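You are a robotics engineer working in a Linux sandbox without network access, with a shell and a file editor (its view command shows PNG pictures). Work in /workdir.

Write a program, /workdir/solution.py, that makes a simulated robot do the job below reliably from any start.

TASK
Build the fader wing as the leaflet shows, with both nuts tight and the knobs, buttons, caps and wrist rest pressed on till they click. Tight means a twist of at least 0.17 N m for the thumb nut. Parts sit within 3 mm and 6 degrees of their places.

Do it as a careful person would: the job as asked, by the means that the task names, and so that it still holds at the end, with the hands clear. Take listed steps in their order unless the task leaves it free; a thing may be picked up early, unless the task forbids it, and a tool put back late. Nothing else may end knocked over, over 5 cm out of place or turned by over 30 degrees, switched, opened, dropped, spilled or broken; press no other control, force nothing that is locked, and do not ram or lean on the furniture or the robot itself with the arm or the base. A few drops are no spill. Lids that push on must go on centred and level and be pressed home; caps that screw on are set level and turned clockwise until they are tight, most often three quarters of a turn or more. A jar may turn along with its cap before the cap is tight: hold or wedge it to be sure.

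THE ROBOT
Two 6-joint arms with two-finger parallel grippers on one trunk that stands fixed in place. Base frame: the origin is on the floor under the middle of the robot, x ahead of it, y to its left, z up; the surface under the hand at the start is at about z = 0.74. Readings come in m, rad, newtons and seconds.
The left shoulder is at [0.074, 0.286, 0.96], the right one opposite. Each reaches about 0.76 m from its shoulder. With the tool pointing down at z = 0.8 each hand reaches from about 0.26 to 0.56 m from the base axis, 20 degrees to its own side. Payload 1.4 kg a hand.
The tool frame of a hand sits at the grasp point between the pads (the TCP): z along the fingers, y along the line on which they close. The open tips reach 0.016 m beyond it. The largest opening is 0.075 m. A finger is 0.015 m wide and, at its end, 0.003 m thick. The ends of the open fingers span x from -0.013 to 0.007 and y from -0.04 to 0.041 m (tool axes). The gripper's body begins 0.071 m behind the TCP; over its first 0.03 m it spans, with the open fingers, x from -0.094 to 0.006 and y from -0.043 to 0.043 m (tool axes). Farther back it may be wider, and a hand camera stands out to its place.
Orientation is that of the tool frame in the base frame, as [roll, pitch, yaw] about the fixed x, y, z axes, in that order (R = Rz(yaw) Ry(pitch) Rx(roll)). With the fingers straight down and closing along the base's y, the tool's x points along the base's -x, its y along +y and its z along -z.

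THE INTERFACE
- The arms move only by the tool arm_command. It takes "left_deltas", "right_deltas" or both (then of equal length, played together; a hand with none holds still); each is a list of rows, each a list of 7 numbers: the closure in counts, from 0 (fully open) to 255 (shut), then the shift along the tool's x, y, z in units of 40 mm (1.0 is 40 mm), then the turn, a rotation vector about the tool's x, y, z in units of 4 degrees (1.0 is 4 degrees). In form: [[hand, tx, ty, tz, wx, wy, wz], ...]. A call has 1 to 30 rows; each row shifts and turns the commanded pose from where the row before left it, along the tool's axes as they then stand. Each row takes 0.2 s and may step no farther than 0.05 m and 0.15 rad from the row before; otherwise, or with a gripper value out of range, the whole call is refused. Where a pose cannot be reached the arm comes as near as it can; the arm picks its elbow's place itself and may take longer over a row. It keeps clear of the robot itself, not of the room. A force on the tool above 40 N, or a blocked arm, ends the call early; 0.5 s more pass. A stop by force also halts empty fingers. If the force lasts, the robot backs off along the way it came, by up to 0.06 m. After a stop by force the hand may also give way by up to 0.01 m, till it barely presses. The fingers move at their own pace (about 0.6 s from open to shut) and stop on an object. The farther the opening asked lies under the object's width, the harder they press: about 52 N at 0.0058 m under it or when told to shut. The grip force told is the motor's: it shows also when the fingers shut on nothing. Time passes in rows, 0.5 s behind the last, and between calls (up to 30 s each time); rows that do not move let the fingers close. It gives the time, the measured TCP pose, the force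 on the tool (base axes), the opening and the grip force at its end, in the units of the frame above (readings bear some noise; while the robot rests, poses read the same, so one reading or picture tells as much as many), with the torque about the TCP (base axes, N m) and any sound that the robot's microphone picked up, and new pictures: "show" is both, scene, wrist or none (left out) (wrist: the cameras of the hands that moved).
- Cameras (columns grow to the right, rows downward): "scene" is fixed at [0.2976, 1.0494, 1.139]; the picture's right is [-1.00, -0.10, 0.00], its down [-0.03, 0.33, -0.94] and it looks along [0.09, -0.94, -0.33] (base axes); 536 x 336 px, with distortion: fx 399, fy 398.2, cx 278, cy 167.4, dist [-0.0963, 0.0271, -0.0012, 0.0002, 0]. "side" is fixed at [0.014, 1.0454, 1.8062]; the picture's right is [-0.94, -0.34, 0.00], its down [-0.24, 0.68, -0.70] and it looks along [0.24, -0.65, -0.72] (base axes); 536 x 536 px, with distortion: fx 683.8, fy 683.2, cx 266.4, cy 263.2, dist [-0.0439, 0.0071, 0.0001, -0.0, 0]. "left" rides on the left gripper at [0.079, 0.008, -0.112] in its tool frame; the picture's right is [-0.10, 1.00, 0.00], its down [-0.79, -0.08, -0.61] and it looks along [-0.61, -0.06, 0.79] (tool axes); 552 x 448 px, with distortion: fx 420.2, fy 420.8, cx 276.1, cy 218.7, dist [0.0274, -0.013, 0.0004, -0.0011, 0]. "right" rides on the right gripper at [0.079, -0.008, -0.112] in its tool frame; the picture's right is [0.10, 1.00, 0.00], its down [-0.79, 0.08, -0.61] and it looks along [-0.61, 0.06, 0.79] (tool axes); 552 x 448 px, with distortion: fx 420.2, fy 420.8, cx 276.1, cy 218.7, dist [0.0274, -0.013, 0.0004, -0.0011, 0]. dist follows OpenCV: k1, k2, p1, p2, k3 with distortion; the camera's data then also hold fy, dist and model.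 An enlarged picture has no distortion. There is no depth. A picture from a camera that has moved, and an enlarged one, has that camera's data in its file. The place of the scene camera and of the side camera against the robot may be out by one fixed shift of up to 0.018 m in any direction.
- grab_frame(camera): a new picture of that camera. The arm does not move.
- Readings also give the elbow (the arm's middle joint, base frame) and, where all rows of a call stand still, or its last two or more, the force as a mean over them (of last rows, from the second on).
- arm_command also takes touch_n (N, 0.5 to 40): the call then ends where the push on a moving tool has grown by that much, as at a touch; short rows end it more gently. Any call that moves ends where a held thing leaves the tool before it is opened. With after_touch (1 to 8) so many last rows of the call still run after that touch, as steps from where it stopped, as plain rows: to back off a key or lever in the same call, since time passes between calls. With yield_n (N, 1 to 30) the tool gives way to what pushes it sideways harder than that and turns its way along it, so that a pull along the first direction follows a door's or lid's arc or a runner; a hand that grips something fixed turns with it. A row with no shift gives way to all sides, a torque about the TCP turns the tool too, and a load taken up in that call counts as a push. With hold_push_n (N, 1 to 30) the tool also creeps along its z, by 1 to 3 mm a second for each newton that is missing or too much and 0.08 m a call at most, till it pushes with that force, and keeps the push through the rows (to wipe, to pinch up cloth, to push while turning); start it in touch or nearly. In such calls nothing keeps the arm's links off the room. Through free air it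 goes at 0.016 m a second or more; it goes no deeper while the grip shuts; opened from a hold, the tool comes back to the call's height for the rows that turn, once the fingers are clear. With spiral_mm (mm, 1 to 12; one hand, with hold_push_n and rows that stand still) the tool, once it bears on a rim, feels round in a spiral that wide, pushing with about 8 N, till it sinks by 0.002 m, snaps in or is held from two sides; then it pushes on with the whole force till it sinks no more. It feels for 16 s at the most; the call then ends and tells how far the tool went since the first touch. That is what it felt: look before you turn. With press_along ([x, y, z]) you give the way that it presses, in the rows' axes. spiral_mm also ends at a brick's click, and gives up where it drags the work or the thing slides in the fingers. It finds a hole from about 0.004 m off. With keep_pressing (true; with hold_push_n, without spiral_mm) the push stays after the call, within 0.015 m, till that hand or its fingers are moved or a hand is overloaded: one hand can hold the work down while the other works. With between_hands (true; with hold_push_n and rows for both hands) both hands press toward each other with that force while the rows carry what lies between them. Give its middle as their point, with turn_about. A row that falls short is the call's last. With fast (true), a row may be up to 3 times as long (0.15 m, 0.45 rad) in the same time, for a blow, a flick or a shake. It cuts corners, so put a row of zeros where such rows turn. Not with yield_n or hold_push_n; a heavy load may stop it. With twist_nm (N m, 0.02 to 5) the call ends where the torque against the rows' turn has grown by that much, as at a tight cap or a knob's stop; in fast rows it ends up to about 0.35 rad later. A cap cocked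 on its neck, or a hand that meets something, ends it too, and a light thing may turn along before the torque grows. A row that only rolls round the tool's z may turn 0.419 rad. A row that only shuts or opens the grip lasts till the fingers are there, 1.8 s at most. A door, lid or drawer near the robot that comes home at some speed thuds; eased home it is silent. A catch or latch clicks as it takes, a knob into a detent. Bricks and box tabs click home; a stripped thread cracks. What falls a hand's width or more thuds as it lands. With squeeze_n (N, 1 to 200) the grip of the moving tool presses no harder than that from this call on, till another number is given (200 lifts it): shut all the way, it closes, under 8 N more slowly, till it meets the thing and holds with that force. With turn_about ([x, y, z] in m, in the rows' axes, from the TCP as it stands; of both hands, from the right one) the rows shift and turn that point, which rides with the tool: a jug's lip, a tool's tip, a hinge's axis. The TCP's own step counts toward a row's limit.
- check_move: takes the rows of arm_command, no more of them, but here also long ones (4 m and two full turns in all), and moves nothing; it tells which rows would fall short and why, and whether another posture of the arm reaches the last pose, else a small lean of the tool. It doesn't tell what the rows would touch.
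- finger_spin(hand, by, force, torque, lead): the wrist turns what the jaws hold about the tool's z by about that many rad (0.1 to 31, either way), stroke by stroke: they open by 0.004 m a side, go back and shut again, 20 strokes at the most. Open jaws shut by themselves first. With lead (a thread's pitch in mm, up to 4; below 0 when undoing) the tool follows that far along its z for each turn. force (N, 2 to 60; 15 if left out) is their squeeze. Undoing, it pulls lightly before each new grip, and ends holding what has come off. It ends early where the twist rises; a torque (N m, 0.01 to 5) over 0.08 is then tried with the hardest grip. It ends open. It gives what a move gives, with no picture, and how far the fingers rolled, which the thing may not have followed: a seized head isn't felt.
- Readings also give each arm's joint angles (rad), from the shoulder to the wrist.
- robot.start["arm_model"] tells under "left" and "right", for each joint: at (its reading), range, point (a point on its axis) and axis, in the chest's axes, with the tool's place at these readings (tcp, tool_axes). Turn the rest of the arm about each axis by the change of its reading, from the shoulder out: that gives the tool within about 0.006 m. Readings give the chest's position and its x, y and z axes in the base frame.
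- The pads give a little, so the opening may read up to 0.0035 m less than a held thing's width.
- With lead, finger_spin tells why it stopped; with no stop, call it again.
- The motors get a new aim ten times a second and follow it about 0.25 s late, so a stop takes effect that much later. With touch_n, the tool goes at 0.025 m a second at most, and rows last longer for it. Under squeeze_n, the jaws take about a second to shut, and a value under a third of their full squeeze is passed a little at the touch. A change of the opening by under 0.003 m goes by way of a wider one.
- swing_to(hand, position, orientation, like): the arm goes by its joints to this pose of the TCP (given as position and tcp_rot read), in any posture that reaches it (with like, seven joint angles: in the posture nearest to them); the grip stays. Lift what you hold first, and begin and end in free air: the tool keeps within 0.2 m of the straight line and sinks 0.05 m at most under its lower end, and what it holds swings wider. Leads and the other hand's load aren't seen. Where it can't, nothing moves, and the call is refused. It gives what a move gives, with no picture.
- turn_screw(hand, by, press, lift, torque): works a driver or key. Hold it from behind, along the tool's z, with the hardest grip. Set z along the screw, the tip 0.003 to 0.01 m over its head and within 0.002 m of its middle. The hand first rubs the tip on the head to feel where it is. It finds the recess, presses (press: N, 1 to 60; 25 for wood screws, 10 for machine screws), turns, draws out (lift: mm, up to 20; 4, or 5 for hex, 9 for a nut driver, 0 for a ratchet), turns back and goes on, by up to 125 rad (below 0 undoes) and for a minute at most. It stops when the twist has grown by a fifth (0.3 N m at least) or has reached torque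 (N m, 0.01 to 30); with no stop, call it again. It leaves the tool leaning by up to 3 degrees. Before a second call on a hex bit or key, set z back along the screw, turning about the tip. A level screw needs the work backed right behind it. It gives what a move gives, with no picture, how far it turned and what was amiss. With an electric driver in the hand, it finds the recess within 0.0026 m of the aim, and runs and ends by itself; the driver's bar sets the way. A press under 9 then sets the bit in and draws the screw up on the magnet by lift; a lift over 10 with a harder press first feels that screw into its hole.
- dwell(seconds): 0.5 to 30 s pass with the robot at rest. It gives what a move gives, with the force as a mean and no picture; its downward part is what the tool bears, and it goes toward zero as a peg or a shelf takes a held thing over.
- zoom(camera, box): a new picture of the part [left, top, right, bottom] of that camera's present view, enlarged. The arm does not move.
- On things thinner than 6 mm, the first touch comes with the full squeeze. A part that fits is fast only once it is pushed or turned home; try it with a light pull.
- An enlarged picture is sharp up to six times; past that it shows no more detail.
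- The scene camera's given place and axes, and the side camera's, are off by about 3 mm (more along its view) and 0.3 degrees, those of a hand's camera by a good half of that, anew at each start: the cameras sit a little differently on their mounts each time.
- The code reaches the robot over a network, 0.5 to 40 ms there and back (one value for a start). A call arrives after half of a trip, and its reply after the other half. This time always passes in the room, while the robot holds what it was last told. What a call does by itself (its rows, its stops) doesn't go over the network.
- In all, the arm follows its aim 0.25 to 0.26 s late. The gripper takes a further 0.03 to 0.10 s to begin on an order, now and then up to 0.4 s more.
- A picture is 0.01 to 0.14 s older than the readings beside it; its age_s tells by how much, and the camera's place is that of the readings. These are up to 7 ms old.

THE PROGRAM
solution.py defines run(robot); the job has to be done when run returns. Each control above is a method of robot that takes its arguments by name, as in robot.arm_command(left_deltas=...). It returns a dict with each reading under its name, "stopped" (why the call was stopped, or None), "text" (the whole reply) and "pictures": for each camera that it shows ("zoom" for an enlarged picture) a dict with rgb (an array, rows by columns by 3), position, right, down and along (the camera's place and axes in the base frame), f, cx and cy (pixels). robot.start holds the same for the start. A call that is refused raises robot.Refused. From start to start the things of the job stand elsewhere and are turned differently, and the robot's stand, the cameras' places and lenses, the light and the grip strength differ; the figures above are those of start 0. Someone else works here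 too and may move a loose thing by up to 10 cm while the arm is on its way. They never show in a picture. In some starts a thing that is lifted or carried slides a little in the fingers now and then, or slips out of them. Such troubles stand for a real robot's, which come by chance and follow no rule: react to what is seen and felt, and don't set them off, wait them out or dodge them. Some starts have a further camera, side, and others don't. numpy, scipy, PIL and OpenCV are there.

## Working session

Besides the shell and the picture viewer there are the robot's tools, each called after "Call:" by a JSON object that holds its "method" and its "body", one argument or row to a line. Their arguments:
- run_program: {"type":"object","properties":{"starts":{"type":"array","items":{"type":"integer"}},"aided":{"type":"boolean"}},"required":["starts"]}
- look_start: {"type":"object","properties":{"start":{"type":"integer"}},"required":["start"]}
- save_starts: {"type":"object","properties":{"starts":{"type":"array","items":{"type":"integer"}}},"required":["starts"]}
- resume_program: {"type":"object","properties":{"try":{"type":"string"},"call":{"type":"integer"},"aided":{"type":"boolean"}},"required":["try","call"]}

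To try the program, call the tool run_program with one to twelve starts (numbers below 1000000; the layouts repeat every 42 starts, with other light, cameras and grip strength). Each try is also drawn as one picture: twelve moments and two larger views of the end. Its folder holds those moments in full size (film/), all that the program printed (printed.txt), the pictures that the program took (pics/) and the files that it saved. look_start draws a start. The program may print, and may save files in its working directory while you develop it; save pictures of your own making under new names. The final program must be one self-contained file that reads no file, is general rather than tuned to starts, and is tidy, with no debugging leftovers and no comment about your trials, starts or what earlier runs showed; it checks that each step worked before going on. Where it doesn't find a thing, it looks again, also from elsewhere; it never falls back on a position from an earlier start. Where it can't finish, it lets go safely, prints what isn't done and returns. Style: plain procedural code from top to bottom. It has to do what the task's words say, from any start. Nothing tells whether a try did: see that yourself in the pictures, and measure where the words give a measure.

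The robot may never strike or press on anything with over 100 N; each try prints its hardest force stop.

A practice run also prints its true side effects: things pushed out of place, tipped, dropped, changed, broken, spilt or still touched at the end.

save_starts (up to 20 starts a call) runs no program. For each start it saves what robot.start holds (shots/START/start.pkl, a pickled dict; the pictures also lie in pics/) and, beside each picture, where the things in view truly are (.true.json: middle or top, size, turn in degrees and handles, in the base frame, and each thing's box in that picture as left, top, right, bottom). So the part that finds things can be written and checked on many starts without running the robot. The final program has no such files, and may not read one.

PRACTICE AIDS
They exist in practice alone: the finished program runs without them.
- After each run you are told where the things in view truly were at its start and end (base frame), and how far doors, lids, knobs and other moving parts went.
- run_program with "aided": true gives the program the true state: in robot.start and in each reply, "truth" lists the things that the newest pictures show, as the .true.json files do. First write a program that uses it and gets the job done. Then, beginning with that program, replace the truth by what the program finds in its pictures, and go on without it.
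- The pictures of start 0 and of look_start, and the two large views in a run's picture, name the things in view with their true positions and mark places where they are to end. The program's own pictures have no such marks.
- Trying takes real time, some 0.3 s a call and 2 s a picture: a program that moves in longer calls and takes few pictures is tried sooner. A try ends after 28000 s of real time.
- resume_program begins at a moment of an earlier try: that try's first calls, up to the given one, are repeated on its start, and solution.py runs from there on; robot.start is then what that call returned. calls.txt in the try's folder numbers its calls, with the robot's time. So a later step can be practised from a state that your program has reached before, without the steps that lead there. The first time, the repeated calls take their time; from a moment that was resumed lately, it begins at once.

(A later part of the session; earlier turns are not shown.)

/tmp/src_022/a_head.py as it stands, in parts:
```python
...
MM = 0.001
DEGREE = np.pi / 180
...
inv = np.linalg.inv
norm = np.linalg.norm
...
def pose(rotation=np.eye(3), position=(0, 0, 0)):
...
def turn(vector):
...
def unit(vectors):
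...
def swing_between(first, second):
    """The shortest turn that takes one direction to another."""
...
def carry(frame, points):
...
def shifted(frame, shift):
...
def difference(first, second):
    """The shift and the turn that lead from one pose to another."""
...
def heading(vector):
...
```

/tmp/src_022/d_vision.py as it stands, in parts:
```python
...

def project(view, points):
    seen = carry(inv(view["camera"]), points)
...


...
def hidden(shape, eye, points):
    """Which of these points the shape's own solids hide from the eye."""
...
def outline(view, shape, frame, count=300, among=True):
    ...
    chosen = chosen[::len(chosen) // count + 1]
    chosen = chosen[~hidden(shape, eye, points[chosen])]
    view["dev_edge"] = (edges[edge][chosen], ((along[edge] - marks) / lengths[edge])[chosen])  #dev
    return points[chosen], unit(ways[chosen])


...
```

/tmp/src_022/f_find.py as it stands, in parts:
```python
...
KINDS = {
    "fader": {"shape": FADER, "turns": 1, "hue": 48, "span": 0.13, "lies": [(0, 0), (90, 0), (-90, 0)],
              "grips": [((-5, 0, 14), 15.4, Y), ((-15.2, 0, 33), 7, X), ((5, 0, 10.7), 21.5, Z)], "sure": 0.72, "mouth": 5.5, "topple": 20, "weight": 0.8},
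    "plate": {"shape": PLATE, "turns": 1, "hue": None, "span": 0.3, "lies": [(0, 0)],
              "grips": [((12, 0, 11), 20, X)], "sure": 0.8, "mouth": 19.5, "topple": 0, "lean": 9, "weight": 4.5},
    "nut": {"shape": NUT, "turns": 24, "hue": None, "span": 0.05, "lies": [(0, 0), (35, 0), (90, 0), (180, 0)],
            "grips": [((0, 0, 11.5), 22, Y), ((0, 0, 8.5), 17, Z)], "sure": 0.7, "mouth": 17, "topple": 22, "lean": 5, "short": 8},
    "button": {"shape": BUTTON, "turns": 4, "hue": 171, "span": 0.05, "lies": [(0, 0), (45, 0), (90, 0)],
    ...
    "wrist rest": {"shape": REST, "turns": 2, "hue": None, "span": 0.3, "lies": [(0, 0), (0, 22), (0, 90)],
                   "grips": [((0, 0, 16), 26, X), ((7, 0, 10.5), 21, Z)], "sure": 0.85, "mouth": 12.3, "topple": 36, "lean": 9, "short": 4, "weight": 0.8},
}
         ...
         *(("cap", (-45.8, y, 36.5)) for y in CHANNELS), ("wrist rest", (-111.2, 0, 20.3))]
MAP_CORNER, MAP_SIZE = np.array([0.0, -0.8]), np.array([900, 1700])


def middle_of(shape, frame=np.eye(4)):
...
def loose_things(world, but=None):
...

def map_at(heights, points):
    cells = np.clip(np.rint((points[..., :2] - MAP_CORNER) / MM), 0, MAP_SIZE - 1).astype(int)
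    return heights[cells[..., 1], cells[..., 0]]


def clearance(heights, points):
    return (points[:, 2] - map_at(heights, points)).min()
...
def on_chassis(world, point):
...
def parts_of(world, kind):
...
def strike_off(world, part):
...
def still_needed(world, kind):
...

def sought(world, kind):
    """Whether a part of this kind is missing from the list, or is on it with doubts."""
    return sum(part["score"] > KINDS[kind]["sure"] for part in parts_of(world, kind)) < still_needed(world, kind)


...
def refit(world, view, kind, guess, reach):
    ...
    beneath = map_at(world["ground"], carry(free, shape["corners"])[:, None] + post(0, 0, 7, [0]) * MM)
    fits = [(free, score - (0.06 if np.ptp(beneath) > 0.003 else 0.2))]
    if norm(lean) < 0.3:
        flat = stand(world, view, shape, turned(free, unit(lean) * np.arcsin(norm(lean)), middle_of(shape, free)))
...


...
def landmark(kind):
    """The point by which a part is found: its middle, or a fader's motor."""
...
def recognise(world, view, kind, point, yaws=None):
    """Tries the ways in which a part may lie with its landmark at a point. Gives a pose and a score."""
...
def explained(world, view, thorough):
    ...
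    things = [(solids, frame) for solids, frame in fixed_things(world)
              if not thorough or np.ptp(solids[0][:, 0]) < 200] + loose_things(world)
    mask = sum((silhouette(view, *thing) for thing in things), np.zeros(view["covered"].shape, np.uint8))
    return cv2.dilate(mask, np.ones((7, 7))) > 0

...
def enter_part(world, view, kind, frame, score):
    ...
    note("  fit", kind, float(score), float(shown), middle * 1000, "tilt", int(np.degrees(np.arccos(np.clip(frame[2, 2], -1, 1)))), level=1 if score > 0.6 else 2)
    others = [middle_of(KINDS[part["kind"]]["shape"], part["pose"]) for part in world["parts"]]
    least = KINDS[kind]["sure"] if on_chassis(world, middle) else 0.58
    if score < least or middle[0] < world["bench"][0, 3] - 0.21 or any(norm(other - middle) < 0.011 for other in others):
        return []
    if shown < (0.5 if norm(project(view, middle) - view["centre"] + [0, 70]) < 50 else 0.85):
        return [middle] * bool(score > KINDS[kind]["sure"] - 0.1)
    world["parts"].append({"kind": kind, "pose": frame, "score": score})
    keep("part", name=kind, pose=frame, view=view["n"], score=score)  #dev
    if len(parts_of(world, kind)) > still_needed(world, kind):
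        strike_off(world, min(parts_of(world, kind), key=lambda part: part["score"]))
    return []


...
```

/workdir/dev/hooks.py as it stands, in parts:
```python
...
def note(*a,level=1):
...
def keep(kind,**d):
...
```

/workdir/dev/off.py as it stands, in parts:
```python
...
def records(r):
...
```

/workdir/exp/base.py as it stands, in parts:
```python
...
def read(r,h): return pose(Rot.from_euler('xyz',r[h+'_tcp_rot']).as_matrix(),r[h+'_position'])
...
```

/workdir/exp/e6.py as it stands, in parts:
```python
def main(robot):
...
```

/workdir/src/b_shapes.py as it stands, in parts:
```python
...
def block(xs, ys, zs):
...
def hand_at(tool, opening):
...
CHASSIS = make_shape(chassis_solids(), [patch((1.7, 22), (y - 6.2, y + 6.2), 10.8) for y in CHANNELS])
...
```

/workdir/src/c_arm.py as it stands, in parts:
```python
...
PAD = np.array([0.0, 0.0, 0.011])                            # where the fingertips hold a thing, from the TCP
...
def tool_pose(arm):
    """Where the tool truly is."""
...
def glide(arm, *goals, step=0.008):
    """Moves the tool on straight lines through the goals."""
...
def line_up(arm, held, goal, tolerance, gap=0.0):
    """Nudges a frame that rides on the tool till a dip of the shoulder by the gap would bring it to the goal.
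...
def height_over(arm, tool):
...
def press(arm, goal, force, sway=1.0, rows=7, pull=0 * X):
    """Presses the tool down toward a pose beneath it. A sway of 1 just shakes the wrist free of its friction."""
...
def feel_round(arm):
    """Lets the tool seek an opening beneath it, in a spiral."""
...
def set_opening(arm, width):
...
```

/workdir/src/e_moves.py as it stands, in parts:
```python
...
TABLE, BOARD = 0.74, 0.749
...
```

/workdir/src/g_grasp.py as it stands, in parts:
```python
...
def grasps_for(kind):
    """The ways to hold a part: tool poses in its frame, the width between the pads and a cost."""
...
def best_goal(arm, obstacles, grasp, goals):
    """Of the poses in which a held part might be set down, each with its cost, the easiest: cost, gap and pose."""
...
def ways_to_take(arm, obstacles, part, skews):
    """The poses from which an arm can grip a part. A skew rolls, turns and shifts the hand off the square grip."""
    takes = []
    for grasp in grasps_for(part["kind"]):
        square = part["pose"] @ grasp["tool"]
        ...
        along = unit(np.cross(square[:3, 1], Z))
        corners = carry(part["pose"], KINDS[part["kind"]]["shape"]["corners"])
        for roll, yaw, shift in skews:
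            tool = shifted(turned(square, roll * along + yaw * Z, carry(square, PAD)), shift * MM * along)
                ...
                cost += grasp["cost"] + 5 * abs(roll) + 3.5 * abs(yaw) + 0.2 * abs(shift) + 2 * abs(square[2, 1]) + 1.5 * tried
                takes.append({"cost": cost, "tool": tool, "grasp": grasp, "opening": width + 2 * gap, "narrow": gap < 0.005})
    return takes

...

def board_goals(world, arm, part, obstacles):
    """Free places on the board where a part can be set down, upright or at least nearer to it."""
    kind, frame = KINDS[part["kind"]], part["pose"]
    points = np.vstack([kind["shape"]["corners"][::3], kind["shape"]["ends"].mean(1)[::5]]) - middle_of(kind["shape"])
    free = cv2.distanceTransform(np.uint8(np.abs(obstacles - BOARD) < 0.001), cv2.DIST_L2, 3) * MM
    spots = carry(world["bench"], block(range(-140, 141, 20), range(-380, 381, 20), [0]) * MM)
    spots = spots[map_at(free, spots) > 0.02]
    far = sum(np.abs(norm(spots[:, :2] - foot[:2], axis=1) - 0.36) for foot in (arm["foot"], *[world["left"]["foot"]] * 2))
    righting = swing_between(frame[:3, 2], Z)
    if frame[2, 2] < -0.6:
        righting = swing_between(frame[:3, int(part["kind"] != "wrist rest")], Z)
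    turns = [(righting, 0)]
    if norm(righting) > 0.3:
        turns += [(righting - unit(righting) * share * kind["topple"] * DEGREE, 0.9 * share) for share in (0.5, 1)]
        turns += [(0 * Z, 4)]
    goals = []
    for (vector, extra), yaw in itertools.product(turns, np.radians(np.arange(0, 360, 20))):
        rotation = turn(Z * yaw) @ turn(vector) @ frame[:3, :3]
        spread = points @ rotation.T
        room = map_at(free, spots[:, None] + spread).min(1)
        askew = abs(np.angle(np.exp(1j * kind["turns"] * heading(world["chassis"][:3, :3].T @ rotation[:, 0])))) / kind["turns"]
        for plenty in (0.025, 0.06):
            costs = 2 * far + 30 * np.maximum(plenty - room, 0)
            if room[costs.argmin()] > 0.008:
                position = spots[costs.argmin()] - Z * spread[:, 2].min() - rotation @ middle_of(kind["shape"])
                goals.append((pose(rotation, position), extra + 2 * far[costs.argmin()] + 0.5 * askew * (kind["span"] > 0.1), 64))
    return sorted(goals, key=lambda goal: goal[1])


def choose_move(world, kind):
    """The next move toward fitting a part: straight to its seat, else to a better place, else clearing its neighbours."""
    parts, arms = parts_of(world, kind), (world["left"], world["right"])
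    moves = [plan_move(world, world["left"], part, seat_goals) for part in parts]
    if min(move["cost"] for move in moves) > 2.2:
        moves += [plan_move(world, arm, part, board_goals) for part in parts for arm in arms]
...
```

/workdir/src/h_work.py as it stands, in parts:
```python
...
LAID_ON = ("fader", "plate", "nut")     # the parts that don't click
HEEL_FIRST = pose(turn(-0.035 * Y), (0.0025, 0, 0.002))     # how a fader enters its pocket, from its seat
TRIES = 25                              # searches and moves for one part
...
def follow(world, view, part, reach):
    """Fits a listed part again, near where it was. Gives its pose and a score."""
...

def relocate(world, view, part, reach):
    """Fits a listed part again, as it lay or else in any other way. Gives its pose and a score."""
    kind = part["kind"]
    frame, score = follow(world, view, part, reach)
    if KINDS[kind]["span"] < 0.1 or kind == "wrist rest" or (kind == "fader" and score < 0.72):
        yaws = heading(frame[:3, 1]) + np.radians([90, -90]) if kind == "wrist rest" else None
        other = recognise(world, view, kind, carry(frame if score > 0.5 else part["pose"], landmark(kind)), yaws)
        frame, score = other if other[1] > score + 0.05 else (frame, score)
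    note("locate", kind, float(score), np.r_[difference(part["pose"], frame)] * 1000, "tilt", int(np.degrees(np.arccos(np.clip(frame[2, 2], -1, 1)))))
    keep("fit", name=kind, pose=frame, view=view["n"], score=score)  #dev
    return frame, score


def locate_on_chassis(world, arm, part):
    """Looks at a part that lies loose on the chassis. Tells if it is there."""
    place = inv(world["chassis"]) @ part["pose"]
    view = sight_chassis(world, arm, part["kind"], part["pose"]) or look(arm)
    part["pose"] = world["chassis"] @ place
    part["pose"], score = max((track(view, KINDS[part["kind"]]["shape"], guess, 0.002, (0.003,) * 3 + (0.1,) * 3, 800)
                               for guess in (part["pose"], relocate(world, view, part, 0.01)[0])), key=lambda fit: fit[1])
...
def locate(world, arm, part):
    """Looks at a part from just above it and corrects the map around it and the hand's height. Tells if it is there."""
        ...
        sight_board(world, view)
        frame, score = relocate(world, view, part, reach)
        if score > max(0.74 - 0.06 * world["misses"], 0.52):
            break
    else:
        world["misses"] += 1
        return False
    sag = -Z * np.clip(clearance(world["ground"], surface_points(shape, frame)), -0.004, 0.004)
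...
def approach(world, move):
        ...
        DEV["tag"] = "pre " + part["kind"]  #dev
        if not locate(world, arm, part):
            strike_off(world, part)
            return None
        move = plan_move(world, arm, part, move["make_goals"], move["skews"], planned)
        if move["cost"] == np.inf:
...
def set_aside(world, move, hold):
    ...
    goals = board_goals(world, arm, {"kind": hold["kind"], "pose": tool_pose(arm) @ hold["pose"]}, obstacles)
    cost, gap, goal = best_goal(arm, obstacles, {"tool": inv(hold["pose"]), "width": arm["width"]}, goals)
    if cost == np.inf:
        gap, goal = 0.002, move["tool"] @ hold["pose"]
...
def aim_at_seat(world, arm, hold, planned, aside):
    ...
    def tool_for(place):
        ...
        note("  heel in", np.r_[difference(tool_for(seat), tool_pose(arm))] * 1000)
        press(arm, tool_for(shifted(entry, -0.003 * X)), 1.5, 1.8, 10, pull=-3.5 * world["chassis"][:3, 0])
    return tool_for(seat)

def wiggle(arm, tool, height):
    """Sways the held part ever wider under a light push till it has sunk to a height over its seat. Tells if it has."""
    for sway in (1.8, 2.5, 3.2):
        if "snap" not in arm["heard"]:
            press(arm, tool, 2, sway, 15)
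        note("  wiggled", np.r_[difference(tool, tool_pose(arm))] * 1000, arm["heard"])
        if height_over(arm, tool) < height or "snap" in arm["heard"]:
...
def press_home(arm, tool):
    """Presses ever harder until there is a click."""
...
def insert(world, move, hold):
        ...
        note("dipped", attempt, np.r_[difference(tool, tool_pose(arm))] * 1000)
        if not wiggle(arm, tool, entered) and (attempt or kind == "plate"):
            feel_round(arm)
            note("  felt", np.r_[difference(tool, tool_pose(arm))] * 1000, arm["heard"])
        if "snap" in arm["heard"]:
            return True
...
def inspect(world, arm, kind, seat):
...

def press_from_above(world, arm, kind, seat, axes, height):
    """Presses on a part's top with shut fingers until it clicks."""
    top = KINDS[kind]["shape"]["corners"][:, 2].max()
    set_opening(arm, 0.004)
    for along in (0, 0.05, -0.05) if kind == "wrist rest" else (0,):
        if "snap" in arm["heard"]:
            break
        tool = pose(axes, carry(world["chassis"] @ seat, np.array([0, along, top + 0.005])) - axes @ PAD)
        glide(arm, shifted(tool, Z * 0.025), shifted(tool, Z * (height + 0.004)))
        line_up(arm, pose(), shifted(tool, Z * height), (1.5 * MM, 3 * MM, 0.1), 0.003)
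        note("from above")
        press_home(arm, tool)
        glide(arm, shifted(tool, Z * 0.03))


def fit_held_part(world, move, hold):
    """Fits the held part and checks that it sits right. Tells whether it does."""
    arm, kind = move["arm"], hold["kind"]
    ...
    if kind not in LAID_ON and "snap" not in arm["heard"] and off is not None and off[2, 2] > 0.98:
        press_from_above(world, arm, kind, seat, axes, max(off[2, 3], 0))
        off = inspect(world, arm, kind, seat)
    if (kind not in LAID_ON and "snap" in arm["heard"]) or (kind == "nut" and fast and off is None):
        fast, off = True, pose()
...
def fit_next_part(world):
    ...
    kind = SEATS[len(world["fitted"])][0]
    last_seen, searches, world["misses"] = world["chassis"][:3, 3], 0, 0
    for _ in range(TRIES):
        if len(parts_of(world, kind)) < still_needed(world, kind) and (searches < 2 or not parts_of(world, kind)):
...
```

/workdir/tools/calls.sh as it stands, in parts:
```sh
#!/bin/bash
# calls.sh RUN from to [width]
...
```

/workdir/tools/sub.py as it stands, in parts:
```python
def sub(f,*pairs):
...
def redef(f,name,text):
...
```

```bash
cd /workdir && cat src/e_moves.py && sed -n 1,200p dev/off.py && cat tools/sub.py && cat dev/main.py
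```

```text
# ---------------------------------------------------------------- moving about

def travel(arm, goal, height, obstacles=None):
    """Brings the tool to a pose by way of the given height, drawing it in where obstacles are in the way."""
    arm["base"] = arm["fitted_base"]
    start = tool_pose(arm)
    above = [shifted(tool, Z * max(height - tool[2, 3], 0)) for tool in (start, goal)]
    first, last = (joints_for(arm, tool) for tool in above)
    routes = []
    for detour in ([0, 0, 0], [0.04, 0, 0.03], [-0.05, 0, 0.03], [0, 0, 0.08], [-0.1, 0, 0.08]):
        count = int(norm((last - first) * [1, 1, 1, 0.8, 0.8, 0.6]) / 0.07 + norm(detour) / 0.012) + 1
        poses = []
        for share in np.arange(1, count + 1) / count:
            tool = true_pose(arm, first + (last - first) * share)
            tool[2, 3] = above[0][2, 3] + (above[1][2, 3] - above[0][2, 3]) * share
            poses.append(shifted(tool, np.multiply(detour, min(4 * share, 4 - 4 * share, 1))))
        room = 1 if obstacles is None else min(clearance(obstacles, hand_at(tool, arm["width"])) for tool in poses)
        routes.append((min(room, 0.015), poses))
        if room > 0.015:
            break
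    poses = straight(start, above[0], 0.02) + max(routes, key=lambda route: route[0])[1] + straight(above[1], goal, 0.015)
    arm["parked"] = False
    arrived = drive(arm, [joints_for(arm, tool) for tool in poses])
    renew_aim(arm, arm["aim"])
    return arrived


def park(arm):
    outward = 0.9 if arm["side"] == "left" else -0.25
    goal = pose(pointing_down(outward, 0.2), arm["foot"] + turn(Z * outward) @ [0.27, 0, 0])
    arm["parked"] = arm["parked"] or any(travel(arm, goal, 0.92) for _ in range(3))


def take_arm(world, side):
    """Gives one arm, with the other out of its way."""
    park(world["right" if side == "left" else "left"])
    return world[side]


def viewpoint(arm, point, axes, distance):
    """The tool pose from which the camera sees a point clear of the fingers."""
    return pose(axes, point - axes @ carry(arm["mount"], unit(np.array([0, -0.19, 1])) * distance))


def leaning(arm, point, yaw, outward, sideways=0.0):
    """Tool axes for work at a point, told in degrees from the way in which the arm reaches for it."""
    return (turn(Z * heading(point - arm["foot"])) @ turn(-Y * outward * DEGREE) @ turn(X * sideways * DEGREE)
            @ pointing_down(yaw * DEGREE))


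# ---------------------------------------------------------------- learning an arm's errors

TABLE, BOARD = 0.74, 0.749
SIGHTING_POSTURES = ((0, 15, 0, 0.38), (55, 25, 15, 0.33), (100, 5, -12, 0.24), (35, -8, -20, 0.23),
                     (0, 35, 0, 0.27), (-35, 0, 20, 0.25), (-100, 25, 12, 0.28), (-70, 10, -15, 0.36),
                     (0, 0, 0, 0.21), (80, 40, -45, 0.36), (-80, 40, 45, 0.36))


def flat_on_board(frame):
    return pose(turn(Z * heading(frame[:3, 0])), [*frame[:2, 3], BOARD])


def find_chassis(arm):
    """Searches the table for the chassis. Gives its rough pose, or None."""
    for yaws in (np.arange(-15, 16, 5), np.arange(-180, 180, 5)):
        for y in (0.2, 0.4, 0.0):
            middle = np.array([0.42, y, BOARD])
            travel(arm, overlook(arm, middle, [0.4]), 0.92)
            view = look(arm)
            found, score = search_view(view, CHASSIS, yaws)
            note("chassis", float(score), found[:3, 3] * 1000, turn_vector(found[:3, :3]) * 1000)
            if score > 0.7:
                arm["sightings"].append((view["joints"], inv(view["camera"]) @ found))
                return fit_arm(arm, flat_on_board(found), 0.05)
    return None


def search_view(view, shape, yaws):
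    """Searches a whole view for a large thing that lies flat on the board, at one of these yaws in degrees."""
    middle = on_level(view, view["centre"] - [0, 60], BOARD)
    guesses = [pose(turn(Z * yaw * DEGREE), middle + shift) for shift in block(*[(-0.08, 0, 0.08)] * 2, [0]) for yaw in yaws]
    return best_fit(view, shape, slide(view, shape, guesses, 0.06)[:8], 0.012)


def best_fit(view, shape, guesses, reach):
    found, _ = max((track(view, shape, guess, reach) for guess in guesses), key=lambda fit: fit[1])
    return track(view, shape, found, reach / 4, count=1000)


def fit_arm(arm, chassis, leeway):
    """Finds the joint offsets, foot and camera mount that explain the arm's sightings of the chassis.

    Gives the pose of the chassis, which may be out by leeway metres.
    """
    spread = np.repeat([0.015, 0.05, 0.01, 0.002, 0.01, 0.002, 0.004, leeway, 2 * leeway], [1, 5, 2, 1, 2, 3, 3, 2, 1])

    def adopt(values):
        arm["offsets"] = values[:6]
        arm["base"] = arm["fitted_base"] = pose(turn([*values[9:11], 0]), arm["foot"] + values[6:9])
        arm["mount"] = arm["read_mount"] @ pose(turn(values[14:17]), values[11:14])
        return chassis @ pose(turn(Z * values[19]), [*values[17:19], 0])

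    def misfit(scaled):
        place = adopt(scaled * spread)
        gaps = [difference(place, true_pose(arm, joints) @ arm["mount"] @ seen) for joints, seen in arm["sightings"]]
        return np.r_[scaled, 1.5 * np.arcsinh(np.array(gaps) / [[MM], [0.0045]]).ravel(),
                     carry(arm["mount"], arm["tcp_seen"]).ravel() / (0.25 * MM)]

    result = least_squares(misfit, np.zeros(20), method="lm", xtol=1e-3)
    note("fit_arm", arm["side"], len(arm["sightings"]), result.x * spread * 1000, float(result.fun[20:].std()), level=2)
    return adopt(result.x * spread)


def calibrate(arm, chassis, leeway):
    """Looks at the chassis from many postures and fits the arm to what it sees."""
    views = []
    for yaw, outward, sideways, distance in SIGHTING_POSTURES:
        middle = carry(chassis, Z * 25 * MM)
        choices = [viewpoint(arm, middle, leaning(arm, middle, yaw, outward + more, sideways), distance + farther)
                   for farther in (0, 0.05, 0.1, 0.15) for more in (0, 10, -10, 20, 30)]
        choices = [tool for tool in choices if reach_margin(arm, tool) > 0.05 and in_open_air(tool)]
        if not choices:
            continue
        travel(arm, choices[0], BOARD + 0.13)
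        views.append(view := look(arm))
        doubt = 0.09 if not arm["sightings"] else 0.06 if len(arm["sightings"]) < 3 else 0.02
        eye = view["camera"][:3, 3]
        guesses = [turned(chassis, unit(middle - eye) * roll, eye) for roll in np.linspace(-2, 2, 9) * doubt]
        found, score = best_fit(view, CHASSIS, slide(view, CHASSIS, guesses, doubt)[:3], 0.01)
        note("sighting", float(score), np.r_[difference(chassis, found)] * 1000, level=2)
        if score > 0.68:
            arm["sightings"].append((view["joints"], inv(view["camera"]) @ found))
            chassis = fit_arm(arm, chassis, leeway)
    sight_fingers(arm, views)
    return fit_arm(arm, chassis, leeway)


def sight_fingers(arm, views):
    """Notes where the camera sees the TCP, by the open fingertips, which alone stay dark through all of the views."""
    view = {"rgb": np.max([view["rgb"] for view in views], axis=0), "f": views[0]["f"], "centre": views[0]["centre"],
            "camera": arm["mount"], "covered": np.zeros_like(views[0]["covered"])}
    seen = pose()
    for reach in (0.004, 0.001):
        seen, score = track(view, OPEN_FINGERTIPS, seen, reach, (0.003,) * 3 + (0.002,) * 3)
    note("fingers", float(score), np.r_[difference(pose(), seen)] * 1000)
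    if score > 0.45:
        arm["tcp_seen"] = carry(inv(arm["mount"]), seen[:3, 3])


def in_open_air(tool):
    points = carry(tool, np.array([[0, 40, 16], [0, -40, 16], [-95, 60, -60], [-95, -60, -60], [100, 0, -115]]) * MM)
    return ((points > [0.18, -0.38, BOARD + 0.09]) & (points < [0.57, 0.75, 2])).all()


def overlook(arm, point, distances):
    """A tool pose from which the camera looks down on a point as steeply as it can, or None."""
    for slant, distance in itertools.product(range(0, 50, 7), distances):
        cameras = [leaning(arm, point, roll, slant) for roll in range(0, 360, 15)]
        choices = [pose(axes @ turn(-0.17 * X), point - axes[:, 2] * distance) @ inv(arm["mount"]) for axes in cameras]
        choices = [tool for tool in choices if in_open_air(tool) and reach_margin(arm, tool) > 0.04]
        if choices:
            return min(choices, key=lambda tool: norm(joints_for(arm, tool) - arm["joints"] * [1, 1, 1, 1, 0.5, 0.5]))
    return None


# offline helpers: exec(open('/workdir/dev/off.py').read())
import os
os.environ['OMP_NUM_THREADS']=os.environ['OPENBLAS_NUM_THREADS']='1'
import glob,pickle,sys,time,json
for _f in sorted(glob.glob('/workdir/src/*.py'))+['/workdir/dev/hooks.py']: exec(compile(open(_f).read(),_f,'exec'))
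def note(*a,level=1):
    if level<=VERB: print(*['%.3f'%x if isinstance(x,float) else x for x in a])
def keep(*a,**k): pass
VERB=0
def rundir(r): return r if '/' in str(r) else sorted(glob.glob('/workdir/runs/%s*'%r))[0]
def records(r):
    out=[]
    with open(rundir(r)+'/log.pkl','rb') as f:
        while True:
            try: out.append(pickle.load(f))
            except (EOFError,pickle.UnpicklingError): break
    F=sorted(glob.glob(rundir(r)+'/pics/*_zoom.png'),key=lambda f:int(os.path.basename(f).split('_')[0])); V=[e for e in out if e['kind']=='view']
    for e,f in zip(V,F[-len(V):] if len(F)>len(V)+1 else F): e['file']=f
    return out
def load_view(r,e):
    v=dict(e['view']); v['rgb']=cv2.imread(e['file'])[:,:,::-1].copy(); v['tag']=e['tag']; v['file']=e['file']; v['truth']=e['truth']
    v['covered']=silhouette(v,finger_solids(v['width']/MM-.5),v['tool']); return v
def views(r,tag=''): return [load_view(r,e) for e in records(r) if e['kind']=='view' and tag in e['tag']]
def draw(v,items=(),sc=1,text='',gamma=.75):
    im=cv2.resize((255*(v['rgb'][:,:,::-1]/255.)**gamma).astype(np.uint8),None,fx=sc,fy=sc,interpolation=cv2.INTER_CUBIC if sc>=1 else cv2.INTER_AREA)
    for shape,T in items:
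        P,W=outline(v,shape,T,1500)
        if not len(P): continue
        P=carry(T,P); a,g,w=find_edges(v,P,W@T[:3,:3].T,2)
        for u,dd,ww in zip(project(v,P),g,w): cv2.circle(im,tuple(((u+.5)*sc*16-8).astype(int)),8,(0,255,255) if ww>0 and abs(dd)<1.2 else (255,0,255),-1,cv2.LINE_AA,4)
    cv2.putText(im,'%s %s'%(v.get('n',''),text),(3,13),cv2.FONT_HERSHEY_SIMPLEX,.45,(0,255,255),1)
    return im
def mont(ims,cols,out='a'):
    h=max(i.shape[0] for i in ims);w=max(i.shape[1] for i in ims)
    M=np.zeros((-(-len(ims)//cols)*h,cols*w,3),np.uint8)
    for k,i in enumerate(ims): M[k//cols*h:k//cols*h+i.shape[0],k%cols*w:k%cols*w+i.shape[1]]=i if i.ndim==3 else i[...,None]
    cv2.imwrite('/workdir/view/%s.png'%out,M)
def fitparams(fn,P,V,fixed=(),reaches=(8,6,4,3,2.5,2.5),slack=(.02,.02,.02,.1,.1,.1),hold=.5):
    names=[k for k in P if k not in fixed]
    for reach in reaches:
        So,Ma=fn(P); m=make_shape(So,Ma); V0=np.vstack(list(So)+list(Ma)); D=[]
        for k in names:
            So,Ma=fn({**P,k:P[k]+.01}); D.append((np.vstack(list(So)+list(Ma))-V0)/.01*MM)
        D=np.stack(D,2); A=np.eye(len(names))*hold*reach**2; b=np.zeros(len(names)); sc=[]
        for v in V:
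            d=norm(v['T'][:3,3]-v['camera'][:3,3])/v['f']
            v['T'],s=track(v,m,v['T'],(reach+2)*d,slack,1000); sc.append(s); T=v['T']
            Q,W=outline(v,m,T,2000); e,f=v['dev_edge']; Q=carry(T,Q)
            a,g,w=find_edges(v,Q,W@T[:3,:3].T,reach); G=pixel_rates(v,Q,a); W=np.sqrt(w/(1+(g/(reach*.4))**2)**2)
            Dp=D[m['index'][e,0]]*f[:,None,None]+D[m['index'][e,1]]*(1-f[:,None,None])
            J=np.c_[G,np.cross(Q-Q.mean(0),G)]*W[:,None]; K=np.einsum('ij,ijk->ik',G@T[:3,:3],Dp)*W[:,None]
            K-=J@np.linalg.lstsq(J,K,rcond=1e-4)[0]; A+=K.T@K; b+=K.T@(g*W)
        for k,dx in zip(names,np.linalg.solve(A,b)): P[k]+=dx
    print({k:round(float(v),2) for k,v in P.items()}); print([round(float(s),2) for s in sc])
    return make_shape(*fn(P))
def oldviews(r,tag=''):
    L=pickle.load(open(rundir(r)+'/log.pkl','rb')); out=[]
    for e in L['log']:
        if e['kind']=='pic' and tag in e['tag'] and e['cam'] in('left','right') and 'dist' not in e['p']:
            p=e['p'];h=e['cam'];C=camera_pose(p);T=C@inv(inv(read_pose(L['start'],h))@camera_pose(L['start']['pictures'][h]))
            v=dict(rgb=p['rgb'],f=p['f'],centre=np.array([p['cx'],p['cy']]),camera=C,tool=T,tag=e['tag'],n=e['n'],truth=L['start']['truth'])
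            v['covered']=silhouette(v,finger_solids(e['r'][h+'_gripper_width']/MM-.5),T); out.append(v)
    return out
def worldof(r): return [e for e in records(r) if e['kind']=='world'][0]
R15=['015_start%d'%k for k in(0,2,4,5,6,11,16,18)]

def state(run,seat):
    w=[e for e in records('/workdir/runs/'+run) if e['kind']=='state'][seat]['world']; map_ground(w); w['assembly']=assembly_shape(w); return w
def sub(f,*pairs):
    f='/workdir/'+f; s=open(f).read()
    for a,b in zip(pairs[::2],pairs[1::2]):
        assert s.count(a)==1,(s.count(a),a); s=s.replace(a,b)
    open(f,'w').write(s)
def redef(f,name,text):
    import re
    f='/workdir/'+f; s=open(f).read()
    m=re.search(r'^def %s\(.*?(?=\n\n\n|\Z)'%name,s,re.S|re.M); assert m,name
    s=s[:m.start()]+(text.strip('\n')+(s[m.end():] or '\n') if text.strip() else s[m.end()+3:]); open(f,'w').write(s)
LIMIT=62; TRIES=8
def snapshot(world):
    keep('state',world={k:({a:b for a,b in v.items() if a not in('robot','reply','lens')} if k in('left','right') else v) for k,v in world.items() if k not in('ground','assembly')})
def run(robot):
    robot=Recorder(robot); DEV['tag']='cal'; t0=_tm.time(); cv2.setNumThreads(1)
    world={"left": new_arm(robot, "left"), "right": new_arm(robot, "right"), "parts": [], "fitted": [], "assembly": CHASSIS}; set_up(world)
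    note('PARTS',len(world['parts']),[k for k in KINDS if sought(world,k)],'cpu',_tm.process_time())
    for kind,place in SEATS:
        snapshot(world); note('==== SEAT',len(world['fitted']),kind,'t',world['left']['reply']['time_s'],'cpu',_tm.process_time(),'wall',_tm.time()-t0,'MB',__import__('resource').getrusage(0).ru_maxrss//1000)
        if _os.path.exists('/workdir/STOP') or _tm.time()-t0>LIMIT*60: note('STOPPED'); break
        try: ok=fit_next_part(world)
        except Exception:
            import traceback; note('CRASH',traceback.format_exc()); ok=False
        if not ok:
            note('FAILED',kind); print('failed',kind)
            if kind=='plate': return
            world['fitted'].append((kind,pose(position=np.array(place)*MM)))
    for s in('left','right'): park(world[s])
```

```bash
cd /workdir && python3 dev/show.py 2 0.8 023_12:498,501,504,924
```

```text
(no output)
```

View /workdir/view/a.png

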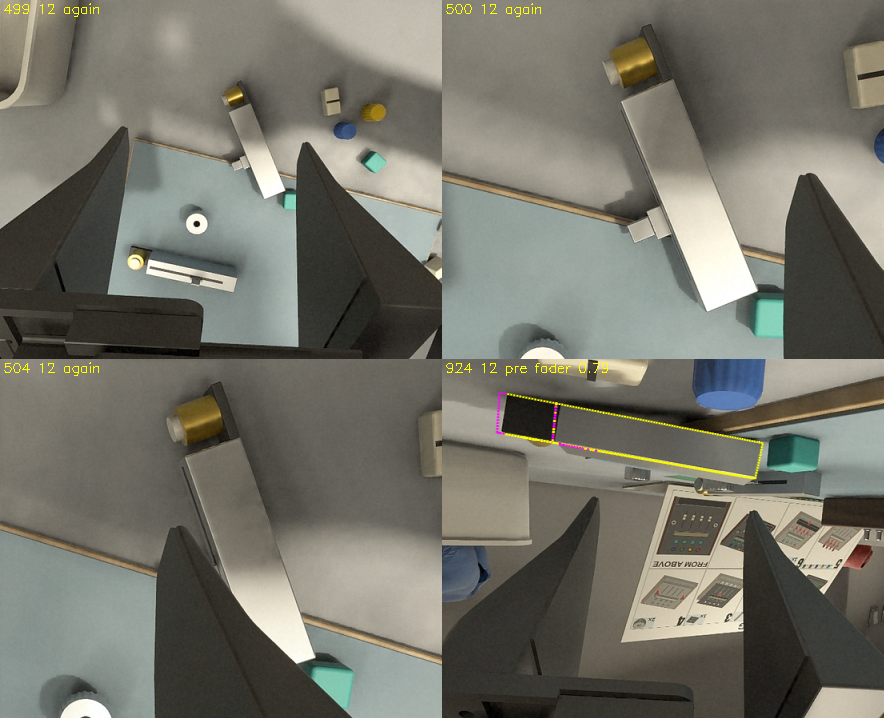

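```bash
cd /workdir && tools/calls.sh 023_start12 494 520 170 | head -50; cat > /tmp/t1.py <<'E'
exec(open('/workdir/dev/off.py').read())
VERB=2
R=records('/workdir/runs/023_start12')
S=[e for e in R if e['kind']=='state']; print([(e['n'] if 'n' in e else None) for e in S])
V={e['view']['n']:e for e in R if e['kind']=='view'}
print([n for n in V if 490<n<520])
E
python3 /tmp/t1.py
```

```text
[494] renewed [5.4 0.1 -0.2 -0.1 0.6 -13.4]
[498] renewed [8.1 -26.1 12.5 -7.1 18.4 -7.5]
[499] survey right [475.3 -297.5 749 ] 4028
[500] fit fader 0.66 1.00 [444.8 -279.3 756.7] tilt 90
[502] renewed [6.4 13 -2.1 -22.4 15.4 -10.1]
[503] survey right [544.9 -276.1 749 ] 3458
[504] fit fader 0.74 0.66 [444.5 -279.3 752.7] tilt 88
[506] renewed [-6.4 -9.6 9.4 -13.1 25.5 10.8]
[507] survey right [497.6 -417 749 ] 3281
[508] fit fader 0.79 0.83 [447.1 -278.2 753.2] tilt 87
[509] fit fader 0.49 0.50 [444.9 -322.8 758.4] tilt 0
[511] renewed [7 11.7 -17.8 11.6 -14.4 -1.3]
[512] survey right [323.5 -210.4 749 ] 3065
[514] renewed [-6.4 14.6 -11.1 3.1 -14.8 4 ]
[515] survey right [372.5 -159.5 749 ] 2681
[517] renewed [-8.7 -23.1 12.2 7.6 -12.3 3.1]
[518] survey right [296.3 -351 749 ] 2437
[519] fit fader 0.32 0.16 [497.9 -238.8 770.6] tilt 3
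[214, 325, 478, 960, 1069, 1106, 1250, 1392, 1446, 1500, 1591, 1689]
[491, 499, 500, 503, 504, 507, 508, 509, 512, 515, 518, 519]
```

```bash
cd /workdir && cat > /tmp/e1.py <<'E'
exec(open('/workdir/tools/sub.py').read())
# 1 fader
sub('src/h_work.py',
'HEEL_FIRST = pose(turn(-0.035 * Y), (0.0025, 0, 0.002))     # how','HEEL_FIRST = pose(turn(-0.06 * Y), (0.002, 0, 0.0033))      # how',
'''        press(arm, tool_for(shifted(entry, -0.003 * X)), 1.5, 1.8, 10, pull=-3.5 * world["chassis"][:3, 0])
''','''        glide(arm, tool_for(shifted(entry, (-0.005, 0, -0.0033))), step=0.002)
        note("  drawn back", np.r_[difference(tool_for(seat), tool_pose(arm))] * 1000)
        press(arm, tool_for(seat), 1.5, 1.8, 15, pull=-2 * world["chassis"][:3, 0])
''',
'''        if not wiggle(arm, tool, entered) and (attempt or kind == "plate"):
            feel_round(arm)
            note("  felt", np.r_[difference(tool, tool_pose(arm))] * 1000, arm["heard"])
''','''        sunk = wiggle(arm, tool, entered)
        if not sunk and kind == "plate":
            feel_round(arm)
        elif not sunk and kind not in LAID_ON:
            press(arm, tool, 7, 1.8, 15)
        note("  felt", np.r_[difference(tool, tool_pose(arm))] * 1000, arm["heard"], level=1 + sunk)
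''')
redef('src/h_work.py','press_from_above','''
def press_from_above(world, arm, kind, seat, axes, height):
    """Presses on a part's top with shut fingers until it clicks. Tells whether the fingers met the part."""
    top = KINDS[kind]["shape"]["corners"][:, 2].max()
    set_opening(arm, 0.004)
    for along in (0, 0.05, -0.05) if kind == "wrist rest" else (0,):
        tool = pose(axes, carry(world["chassis"] @ seat, np.array([0, along, top + 0.005])) - axes @ PAD)
        glide(arm, shifted(tool, Z * 0.025), shifted(tool, Z * (height + 0.004)))
        line_up(arm, pose(), shifted(tool, Z * height), (1.5 * MM, 3 * MM, 0.1), 0.003)
        note("from above")
        press_home(arm, tool)
        met = height_over(arm, tool) > -0.007
        glide(arm, shifted(tool, Z * 0.03))
        if "snap" in arm["heard"] or not met:
            break
    return met
''')
sub('src/h_work.py',
'''        if "snap" not in arm["heard"]:
            press(arm, tool, force)
''','''        if "snap" not in arm["heard"] and height_over(arm, tool) > -0.007:
            press(arm, tool, force)
''',
'''        press_from_above(world, arm, kind, seat, axes, max(off[2, 3], 0))
        off = inspect(world, arm, kind, seat)
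''','''        met = press_from_above(world, arm, kind, seat, axes, max(off[2, 3], 0))
        off = inspect(world, arm, kind, seat) if met else None
''')
# 2 rest, 5 nut
sub('src/f_find.py',
'''"grips": [((0, 0, 16), 26, X), ((7, 0, 10.5), 21, Z)], "sure": 0.85, "mouth": 12.3,''','''"grips": [((0, 0, 16), 26, X), ((7, 0, 10.5), 21, Z), ((0, 0, 4), 26, X)], "sure": 0.85, "mouth": 8.5,''',
'''"lies": [(0, 0), (35, 0), (90, 0), (180, 0)],
            "grips": [((0, 0, 11.5), 22, Y)''','''"lies": [(0, 0), (35, 0), (65, 0), (90, 0), (145, 0), (180, 0)],
            "grips": [((0, 0, 11.5), 22, Y)''',
'''    fits = [(free, score - (0.06 if np.ptp(beneath) > 0.003 else 0.2))]
''','''    may_lean = np.ptp(beneath) > 0.003 or (kind == "nut" and 0.26 < free[2, 2] < 0.57)
    fits = [(free, score - (0.06 if may_lean else 0.2))]
''',
'''def map_at(heights, points):
    cells = np.clip(np.rint((points[..., :2] - MAP_CORNER) / MM), 0, MAP_SIZE - 1).astype(int)
    return heights[cells[..., 1], cells[..., 0]]


''','',
'''MAP_CORNER, MAP_SIZE = np.array([0.0, -0.8]), np.array([900, 1700])
''','')
# 3 occlusion
sub('src/d_vision.py',
'''def project(view, points):''','''MAP_CORNER, MAP_SIZE = np.array([0.0, -0.8]), np.array([900, 1700])     # of the maps of heights, in m and in mm


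def map_at(heights, points):
    cells = np.clip(np.rint((points[..., :2] - MAP_CORNER) / MM), 0, MAP_SIZE - 1).astype(int)
    return heights[cells[..., 1], cells[..., 0]]


def screened(heights, eye, points):
    """Which of these points lie behind something higher, as seen from the eye."""
    sight = points[:, None] + unit(eye - points)[:, None] * np.geomspace(3, 120, 16)[:, None] * MM
    tops = map_at(heights, sight)
    return ((sight[..., 2] < tops) & (tops > points[:, 2].min(initial=1) + 0.006)).any(1)


def project(view, points):''',
'''    chosen = chosen[~hidden(shape, eye, points[chosen])]
''','''    chosen = chosen[~hidden(shape, eye, points[chosen])]
    if "ground" in view:
        chosen = chosen[~screened(view["ground"], view["camera"][:3, 3], carry(frame, points[chosen]))]
''')
# 4 depth search
redef('src/h_work.py','relocate','''
def relocate(world, view, part, reach):
    """Fits a listed part again, as it lay or else in any other way, allowing for the hand's sag. Gives its pose and a score."""
    kind, fits = part["kind"], []
    for sag in (0, 0.004, -0.004):
        seen = {**view, "camera": shifted(view["camera"], -Z * sag)}
        frame, score = follow(world, seen, part, reach)
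        if KINDS[kind]["span"] < 0.1 or kind == "wrist rest" or (kind == "fader" and score < 0.72):
            yaws = heading(frame[:3, 1]) + np.radians([90, -90]) if kind == "wrist rest" else None
            other = recognise(world, seen, kind, carry(frame if score > 0.5 else part["pose"], landmark(kind)), yaws)
            frame, score = other if other[1] > score + 0.05 else (frame, score)
        fits.append((shifted(frame, Z * sag), score - 8 * abs(sag)))
        if score > 0.8 or unit(view["camera"][:3, 3] - frame[:3, 3])[2] > 0.75:
            break
    frame, score = max(fits, key=lambda fit: fit[1])
    note("locate", kind, float(score), np.r_[difference(part["pose"], frame)] * 1000, "tilt", int(np.degrees(np.arccos(np.clip(frame[2, 2], -1, 1)))), len(fits))
    keep("fit", name=kind, pose=frame, view=view["n"], score=score)  #dev
    return frame, score
''')
sub('src/h_work.py',
'''        frame, score = relocate(world, view, part, reach)
        if score > max(0.74 - 0.06 * world["misses"], 0.52):
            break
    else:
        world["misses"] += 1
''','''        frame, score = relocate(world, {**view, "ground": world["ground"]}, part, reach)
        if score > max((0.68 if part["kind"] == "nut" else 0.74) - 0.06 * len(world["misses"]), 0.52):
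            break
    else:
        world["misses"].append(middle_of(shape, part["pose"]))
''',
'''world["chassis"][:3, 3], 0, 0
''','''world["chassis"][:3, 3], 0, []
''',
'''"fitted": [], "assembly": CHASSIS}''','''"fitted": [], "misses": [], "assembly": CHASSIS}''',
'''        if not locate(world, arm, part):
            strike_off(world, part)
''','''        if not locate(world, arm, part):
            strike_off(world, part)
            arm["shunned"].append(planned)
''')
sub('dev/main.py','"fitted": [], "assembly"','"fitted": [], "misses": [], "assembly"','LIMIT=62; TRIES=8','LIMIT=66; TRIES=14')
# 8 listing
sub('src/f_find.py',
'''    others = [middle_of(KINDS[part["kind"]]["shape"], part["pose"]) for part in world["parts"]]
    least = KINDS[kind]["sure"] if on_chassis(world, middle) else 0.58
    if score < least or middle[0] < world["bench"][0, 3] - 0.21 or any(norm(other - middle) < 0.011 for other in others):
        return []
''','''    score -= 0.03 * sum(norm(miss - middle) < 0.011 for miss in world["misses"])
    twins = [part for part in world["parts"] if norm(middle_of(KINDS[part["kind"]]["shape"], part["pose"]) - middle) < 0.011]
    least = max([KINDS[kind]["sure"] if on_chassis(world, middle) else 0.58, *(twin["score"] for twin in twins)])
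    if score < least or middle[0] < world["bench"][0, 3] - 0.21:
        return []
''',
'''    world["parts"].append({"kind": kind, "pose": frame, "score": score})
''','''    for twin in twins:
        strike_off(world, twin)
    world["parts"].append({"kind": kind, "pose": frame, "score": score})
''',
'''        strike_off(world, min(parts_of(world, kind), key=lambda part: part["score"]))
    return []
''','''        strike_off(world, min(parts_of(world, kind), key=lambda part: part["score"]))
    return [middle] * bool(0 <= KINDS[kind]["sure"] - score < 0.08)
''',
'''              if not thorough or np.ptp(solids[0][:, 0]) < 200] + loose_things(world)
''','''              if not thorough or np.ptp(solids[0][:, 0]) < 200]
    things += [thing for thing, part in zip(loose_things(world), world["parts"]) if not doubtful(part)]
''',
'''def sought(world, kind):
    """Whether a part of this kind is missing from the list, or is on it with doubts."""
    return sum(part["score"] > KINDS[kind]["sure"] for part in parts_of(world, kind)) < still_needed(world, kind)
''','''def doubtful(part):
    return part["score"] <= KINDS[part["kind"]]["sure"]


def sought(world, kind):
    """Whether a part of this kind is missing from the list, or is on it with doubts."""
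    return sum(not doubtful(part) for part in parts_of(world, kind)) < still_needed(world, kind)
''')
# 7 + 3 planning
sub('src/g_grasp.py',
'''    takes = []
    for grasp in grasps_for(part["kind"]):''','''    takes, widened = [], cv2.dilate(obstacles, np.ones((9, 9)))
    corners = carry(part["pose"], KINDS[part["kind"]]["shape"]["corners"])
    for grasp in grasps_for(part["kind"]):''',
'''        corners = carry(part["pose"], KINDS[part["kind"]]["shape"]["corners"])
        for roll''','''        for roll''',
'''                takes.append({"cost": cost, "tool": tool, "grasp": grasp, "opening": width + 2 * gap, "narrow": gap < 0.005})
''','''                cramped = clearance(widened, hand_at(tool, width + 2 * gap)) < 0
                eye = carry(tool, arm["mount"][:3, 3]) + 0.035 * Z
                cost += 0.3 * cramped + 2.5 * screened(obstacles, eye, corners[::len(corners) // 12 + 1]).mean() ** 2
                takes.append({"cost": cost, "tool": tool, "grasp": grasp, "opening": width + 2 * gap, "narrow": gap < 0.005 or cramped})
''')
# 6
redef('src/g_grasp.py','board_goals','''
def board_goals(world, arm, part, obstacles):
    """Free places on the board where a part can be set down: upright, or else lying so that it is easy to right."""
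    kind, frame = KINDS[part["kind"]], part["pose"]
    points = np.vstack([kind["shape"]["corners"][::3], kind["shape"]["ends"].mean(1)[::5]]) - middle_of(kind["shape"])
    free = cv2.distanceTransform(np.uint8(np.abs(obstacles - BOARD) < 0.001), cv2.DIST_L2, 3) * MM
    spots = carry(world["bench"], block(range(-140, 141, 20), range(-380, 381, 20), [0]) * MM)
    spots = spots[map_at(free, spots) > 0.02]
    from_arm, from_left = ((spots - each["foot"]) * [1, 1, 0] for each in (arm, world["left"]))
    righting, shares = swing_between(frame[:3, 2], Z), (0.5, 1)
    if frame[2, 2] < -0.6:
        righting, shares = swing_between(frame[:3, int(part["kind"] != "wrist rest")], Z), (0.4, 0.75)
    turns = [(righting, 0)]
    if norm(righting) > 0.3:
        turns += [(righting - unit(righting) * share * kind["topple"] * DEGREE, 0.9 * share) for share in shares]
        turns += [(0 * Z, 6 if kind["span"] > 0.1 else 4)]
    goals = []
    for (vector, extra), yaw in itertools.product(turns, np.radians(np.arange(0, 360, 20))):
        rotation = turn(Z * yaw) @ turn(vector) @ frame[:3, :3]
        spread, lying = points @ rotation.T, abs(rotation[2, 2]) < 0.6
        room = map_at(free, spots[:, None] + spread).min(1)
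        far = np.abs(norm(from_arm, axis=1) - 0.36) + 2 * np.abs(norm(from_left, axis=1) - (0.48 if lying else 0.36))
        if lying:
            far += 0.15 * (1 + unit(from_left) @ rotation[:, 2])
        elif kind["span"] > 0.1:
            askew = kind["turns"] * heading(world["chassis"][:3, :3].T @ rotation[:, 0])
            far += 0.25 * abs(np.angle(np.exp(1j * askew))) / kind["turns"]
        for plenty in (0.025, 0.06):
            best = np.argmin(2 * far + 30 * np.maximum(plenty - room, 0))
            if room[best] > 0.008:
                position = spots[best] - Z * spread[:, 2].min() - rotation @ middle_of(kind["shape"])
                goals.append((pose(rotation, position), extra + 2 * far[best], 64))
    return sorted(goals, key=lambda goal: goal[1])
''')
sub('src/h_work.py',
'''    cost, gap, goal = best_goal(arm, obstacles, {"tool": inv(hold["pose"]), "width": arm["width"]}, goals)
''','''    grasp, strained = {"tool": inv(hold["pose"]), "width": arm["width"]}, [(goal, extra + 1, 68) for goal, extra, _ in goals]
    cost, gap, goal = min(best_goal(arm, obstacles, grasp, goals), best_goal(arm, obstacles - 0.002, grasp, strained),
                          key=lambda choice: choice[0])
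''')
E
python3 /tmp/e1.py && cat dev/hooks.py | head -70 && cat tools/sum.py | head -40
```

```text
import pickle as _pk, time as _tm, os as _os
np.set_printoptions(precision=1,suppress=True,linewidth=220)
DEV=dict(n=0,t=0,truth=None,tag='',f=None)
def note(*a,level=1):
    s=' '.join('%.3f'%x if isinstance(x,float) else str(x) for x in a)
    with open('log.txt','a') as f: print(('' if level==1 else '    .. ')+'[%d]'%DEV['n'],s,file=f)
def keep(kind,**d):
    with open('log.pkl','ab') as f: _pk.dump(dict(kind=kind,n=DEV['n'],tag=DEV['tag'],**d),f)
def keep_view(arm,view):
    view['n']=DEV['n']; view['width']=arm['width']; view['side']=arm['side']
    keep('view',view={k:v for k,v in view.items() if k not in('rgb','covered')},truth=DEV['truth'])
class Recorder:
    def __init__(s,r): s.r=r; s.start=r.start; s.Refused=r.Refused; DEV['truth']=r.start.get('truth')
    def __getattr__(s,name):
        def call(**k):
            r=getattr(s.r,name)(**k); DEV['n']+=1
            if r.get('truth') is not None: DEV['truth']=r['truth']
            if name not in('zoom','grab_frame'):
                keep('call',name=name,args={a:b for a,b in k.items() if 'deltas' not in a},r={a:b for a,b in r.items() if a not in('pictures','truth')})
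                odd={a:b for a,b in r.items() if not a.startswith(('left_','right_','chest','time_s','text','pictures','truth','left joints','right joints','stops so','stopped in','head pan')) and b}
                if odd: note('!!',name,str(odd)[:330])
            return r
        return call
def things(name): return [t for t in DEV['truth'] if name in t['name']]
#!/usr/bin/env python3
# sum.py RUN : calls per seat (moves/dips)
import sys,re,glob
for d in sorted(glob.glob('/workdir/runs/%s_start*'%sys.argv[1]),key=lambda d:int(d.split('start')[1])):
    L=open(d+'/log.txt').read().split('\n'); out=[]; cur=None
    for l in L:
        m=re.match(r'\[(\d+)\] (.*)',l)
        if not m: continue
        n,t=int(m[1]),m[2]
        if t.startswith('==== SEAT'):
            cur=dict(n=n,i=t.split()[2],k=t.split()[3][0],m=0,d=0,x=''); out.append(cur); last=t
        elif cur:
            cur['e']=n; cur['m']+=t.startswith('MOVE'); cur['d']+=t.startswith('dipped')
            for key,ch in(('FAILED','F'),('CRASH','C'),('not lifted','s'),('from above','^'),('no move','N'),('STOPPED','T')):
                if t.startswith(key): cur['x']+=ch
            if t.startswith('survey') and 'v' not in cur['x']: cur['x']+='v'
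    print(d.split('start')[1],'setup',out[0]['n'] if out else '?',' '.join('%s%s:%d%s'%(c['k'],c['i'],c.get('e',c['n'])-c['n'],'(m%dd%d%s)'%(c['m'],c['d'],c['x']) if c['m']>2 or c['d']!=1 or c['x'] else '') for c in out if len(sys.argv)<3 or c['m']>2 or c['d']!=1 or c['x']),'|',re.sub(r'\.\d+','',' '.join(last.split()[-8:])))
```

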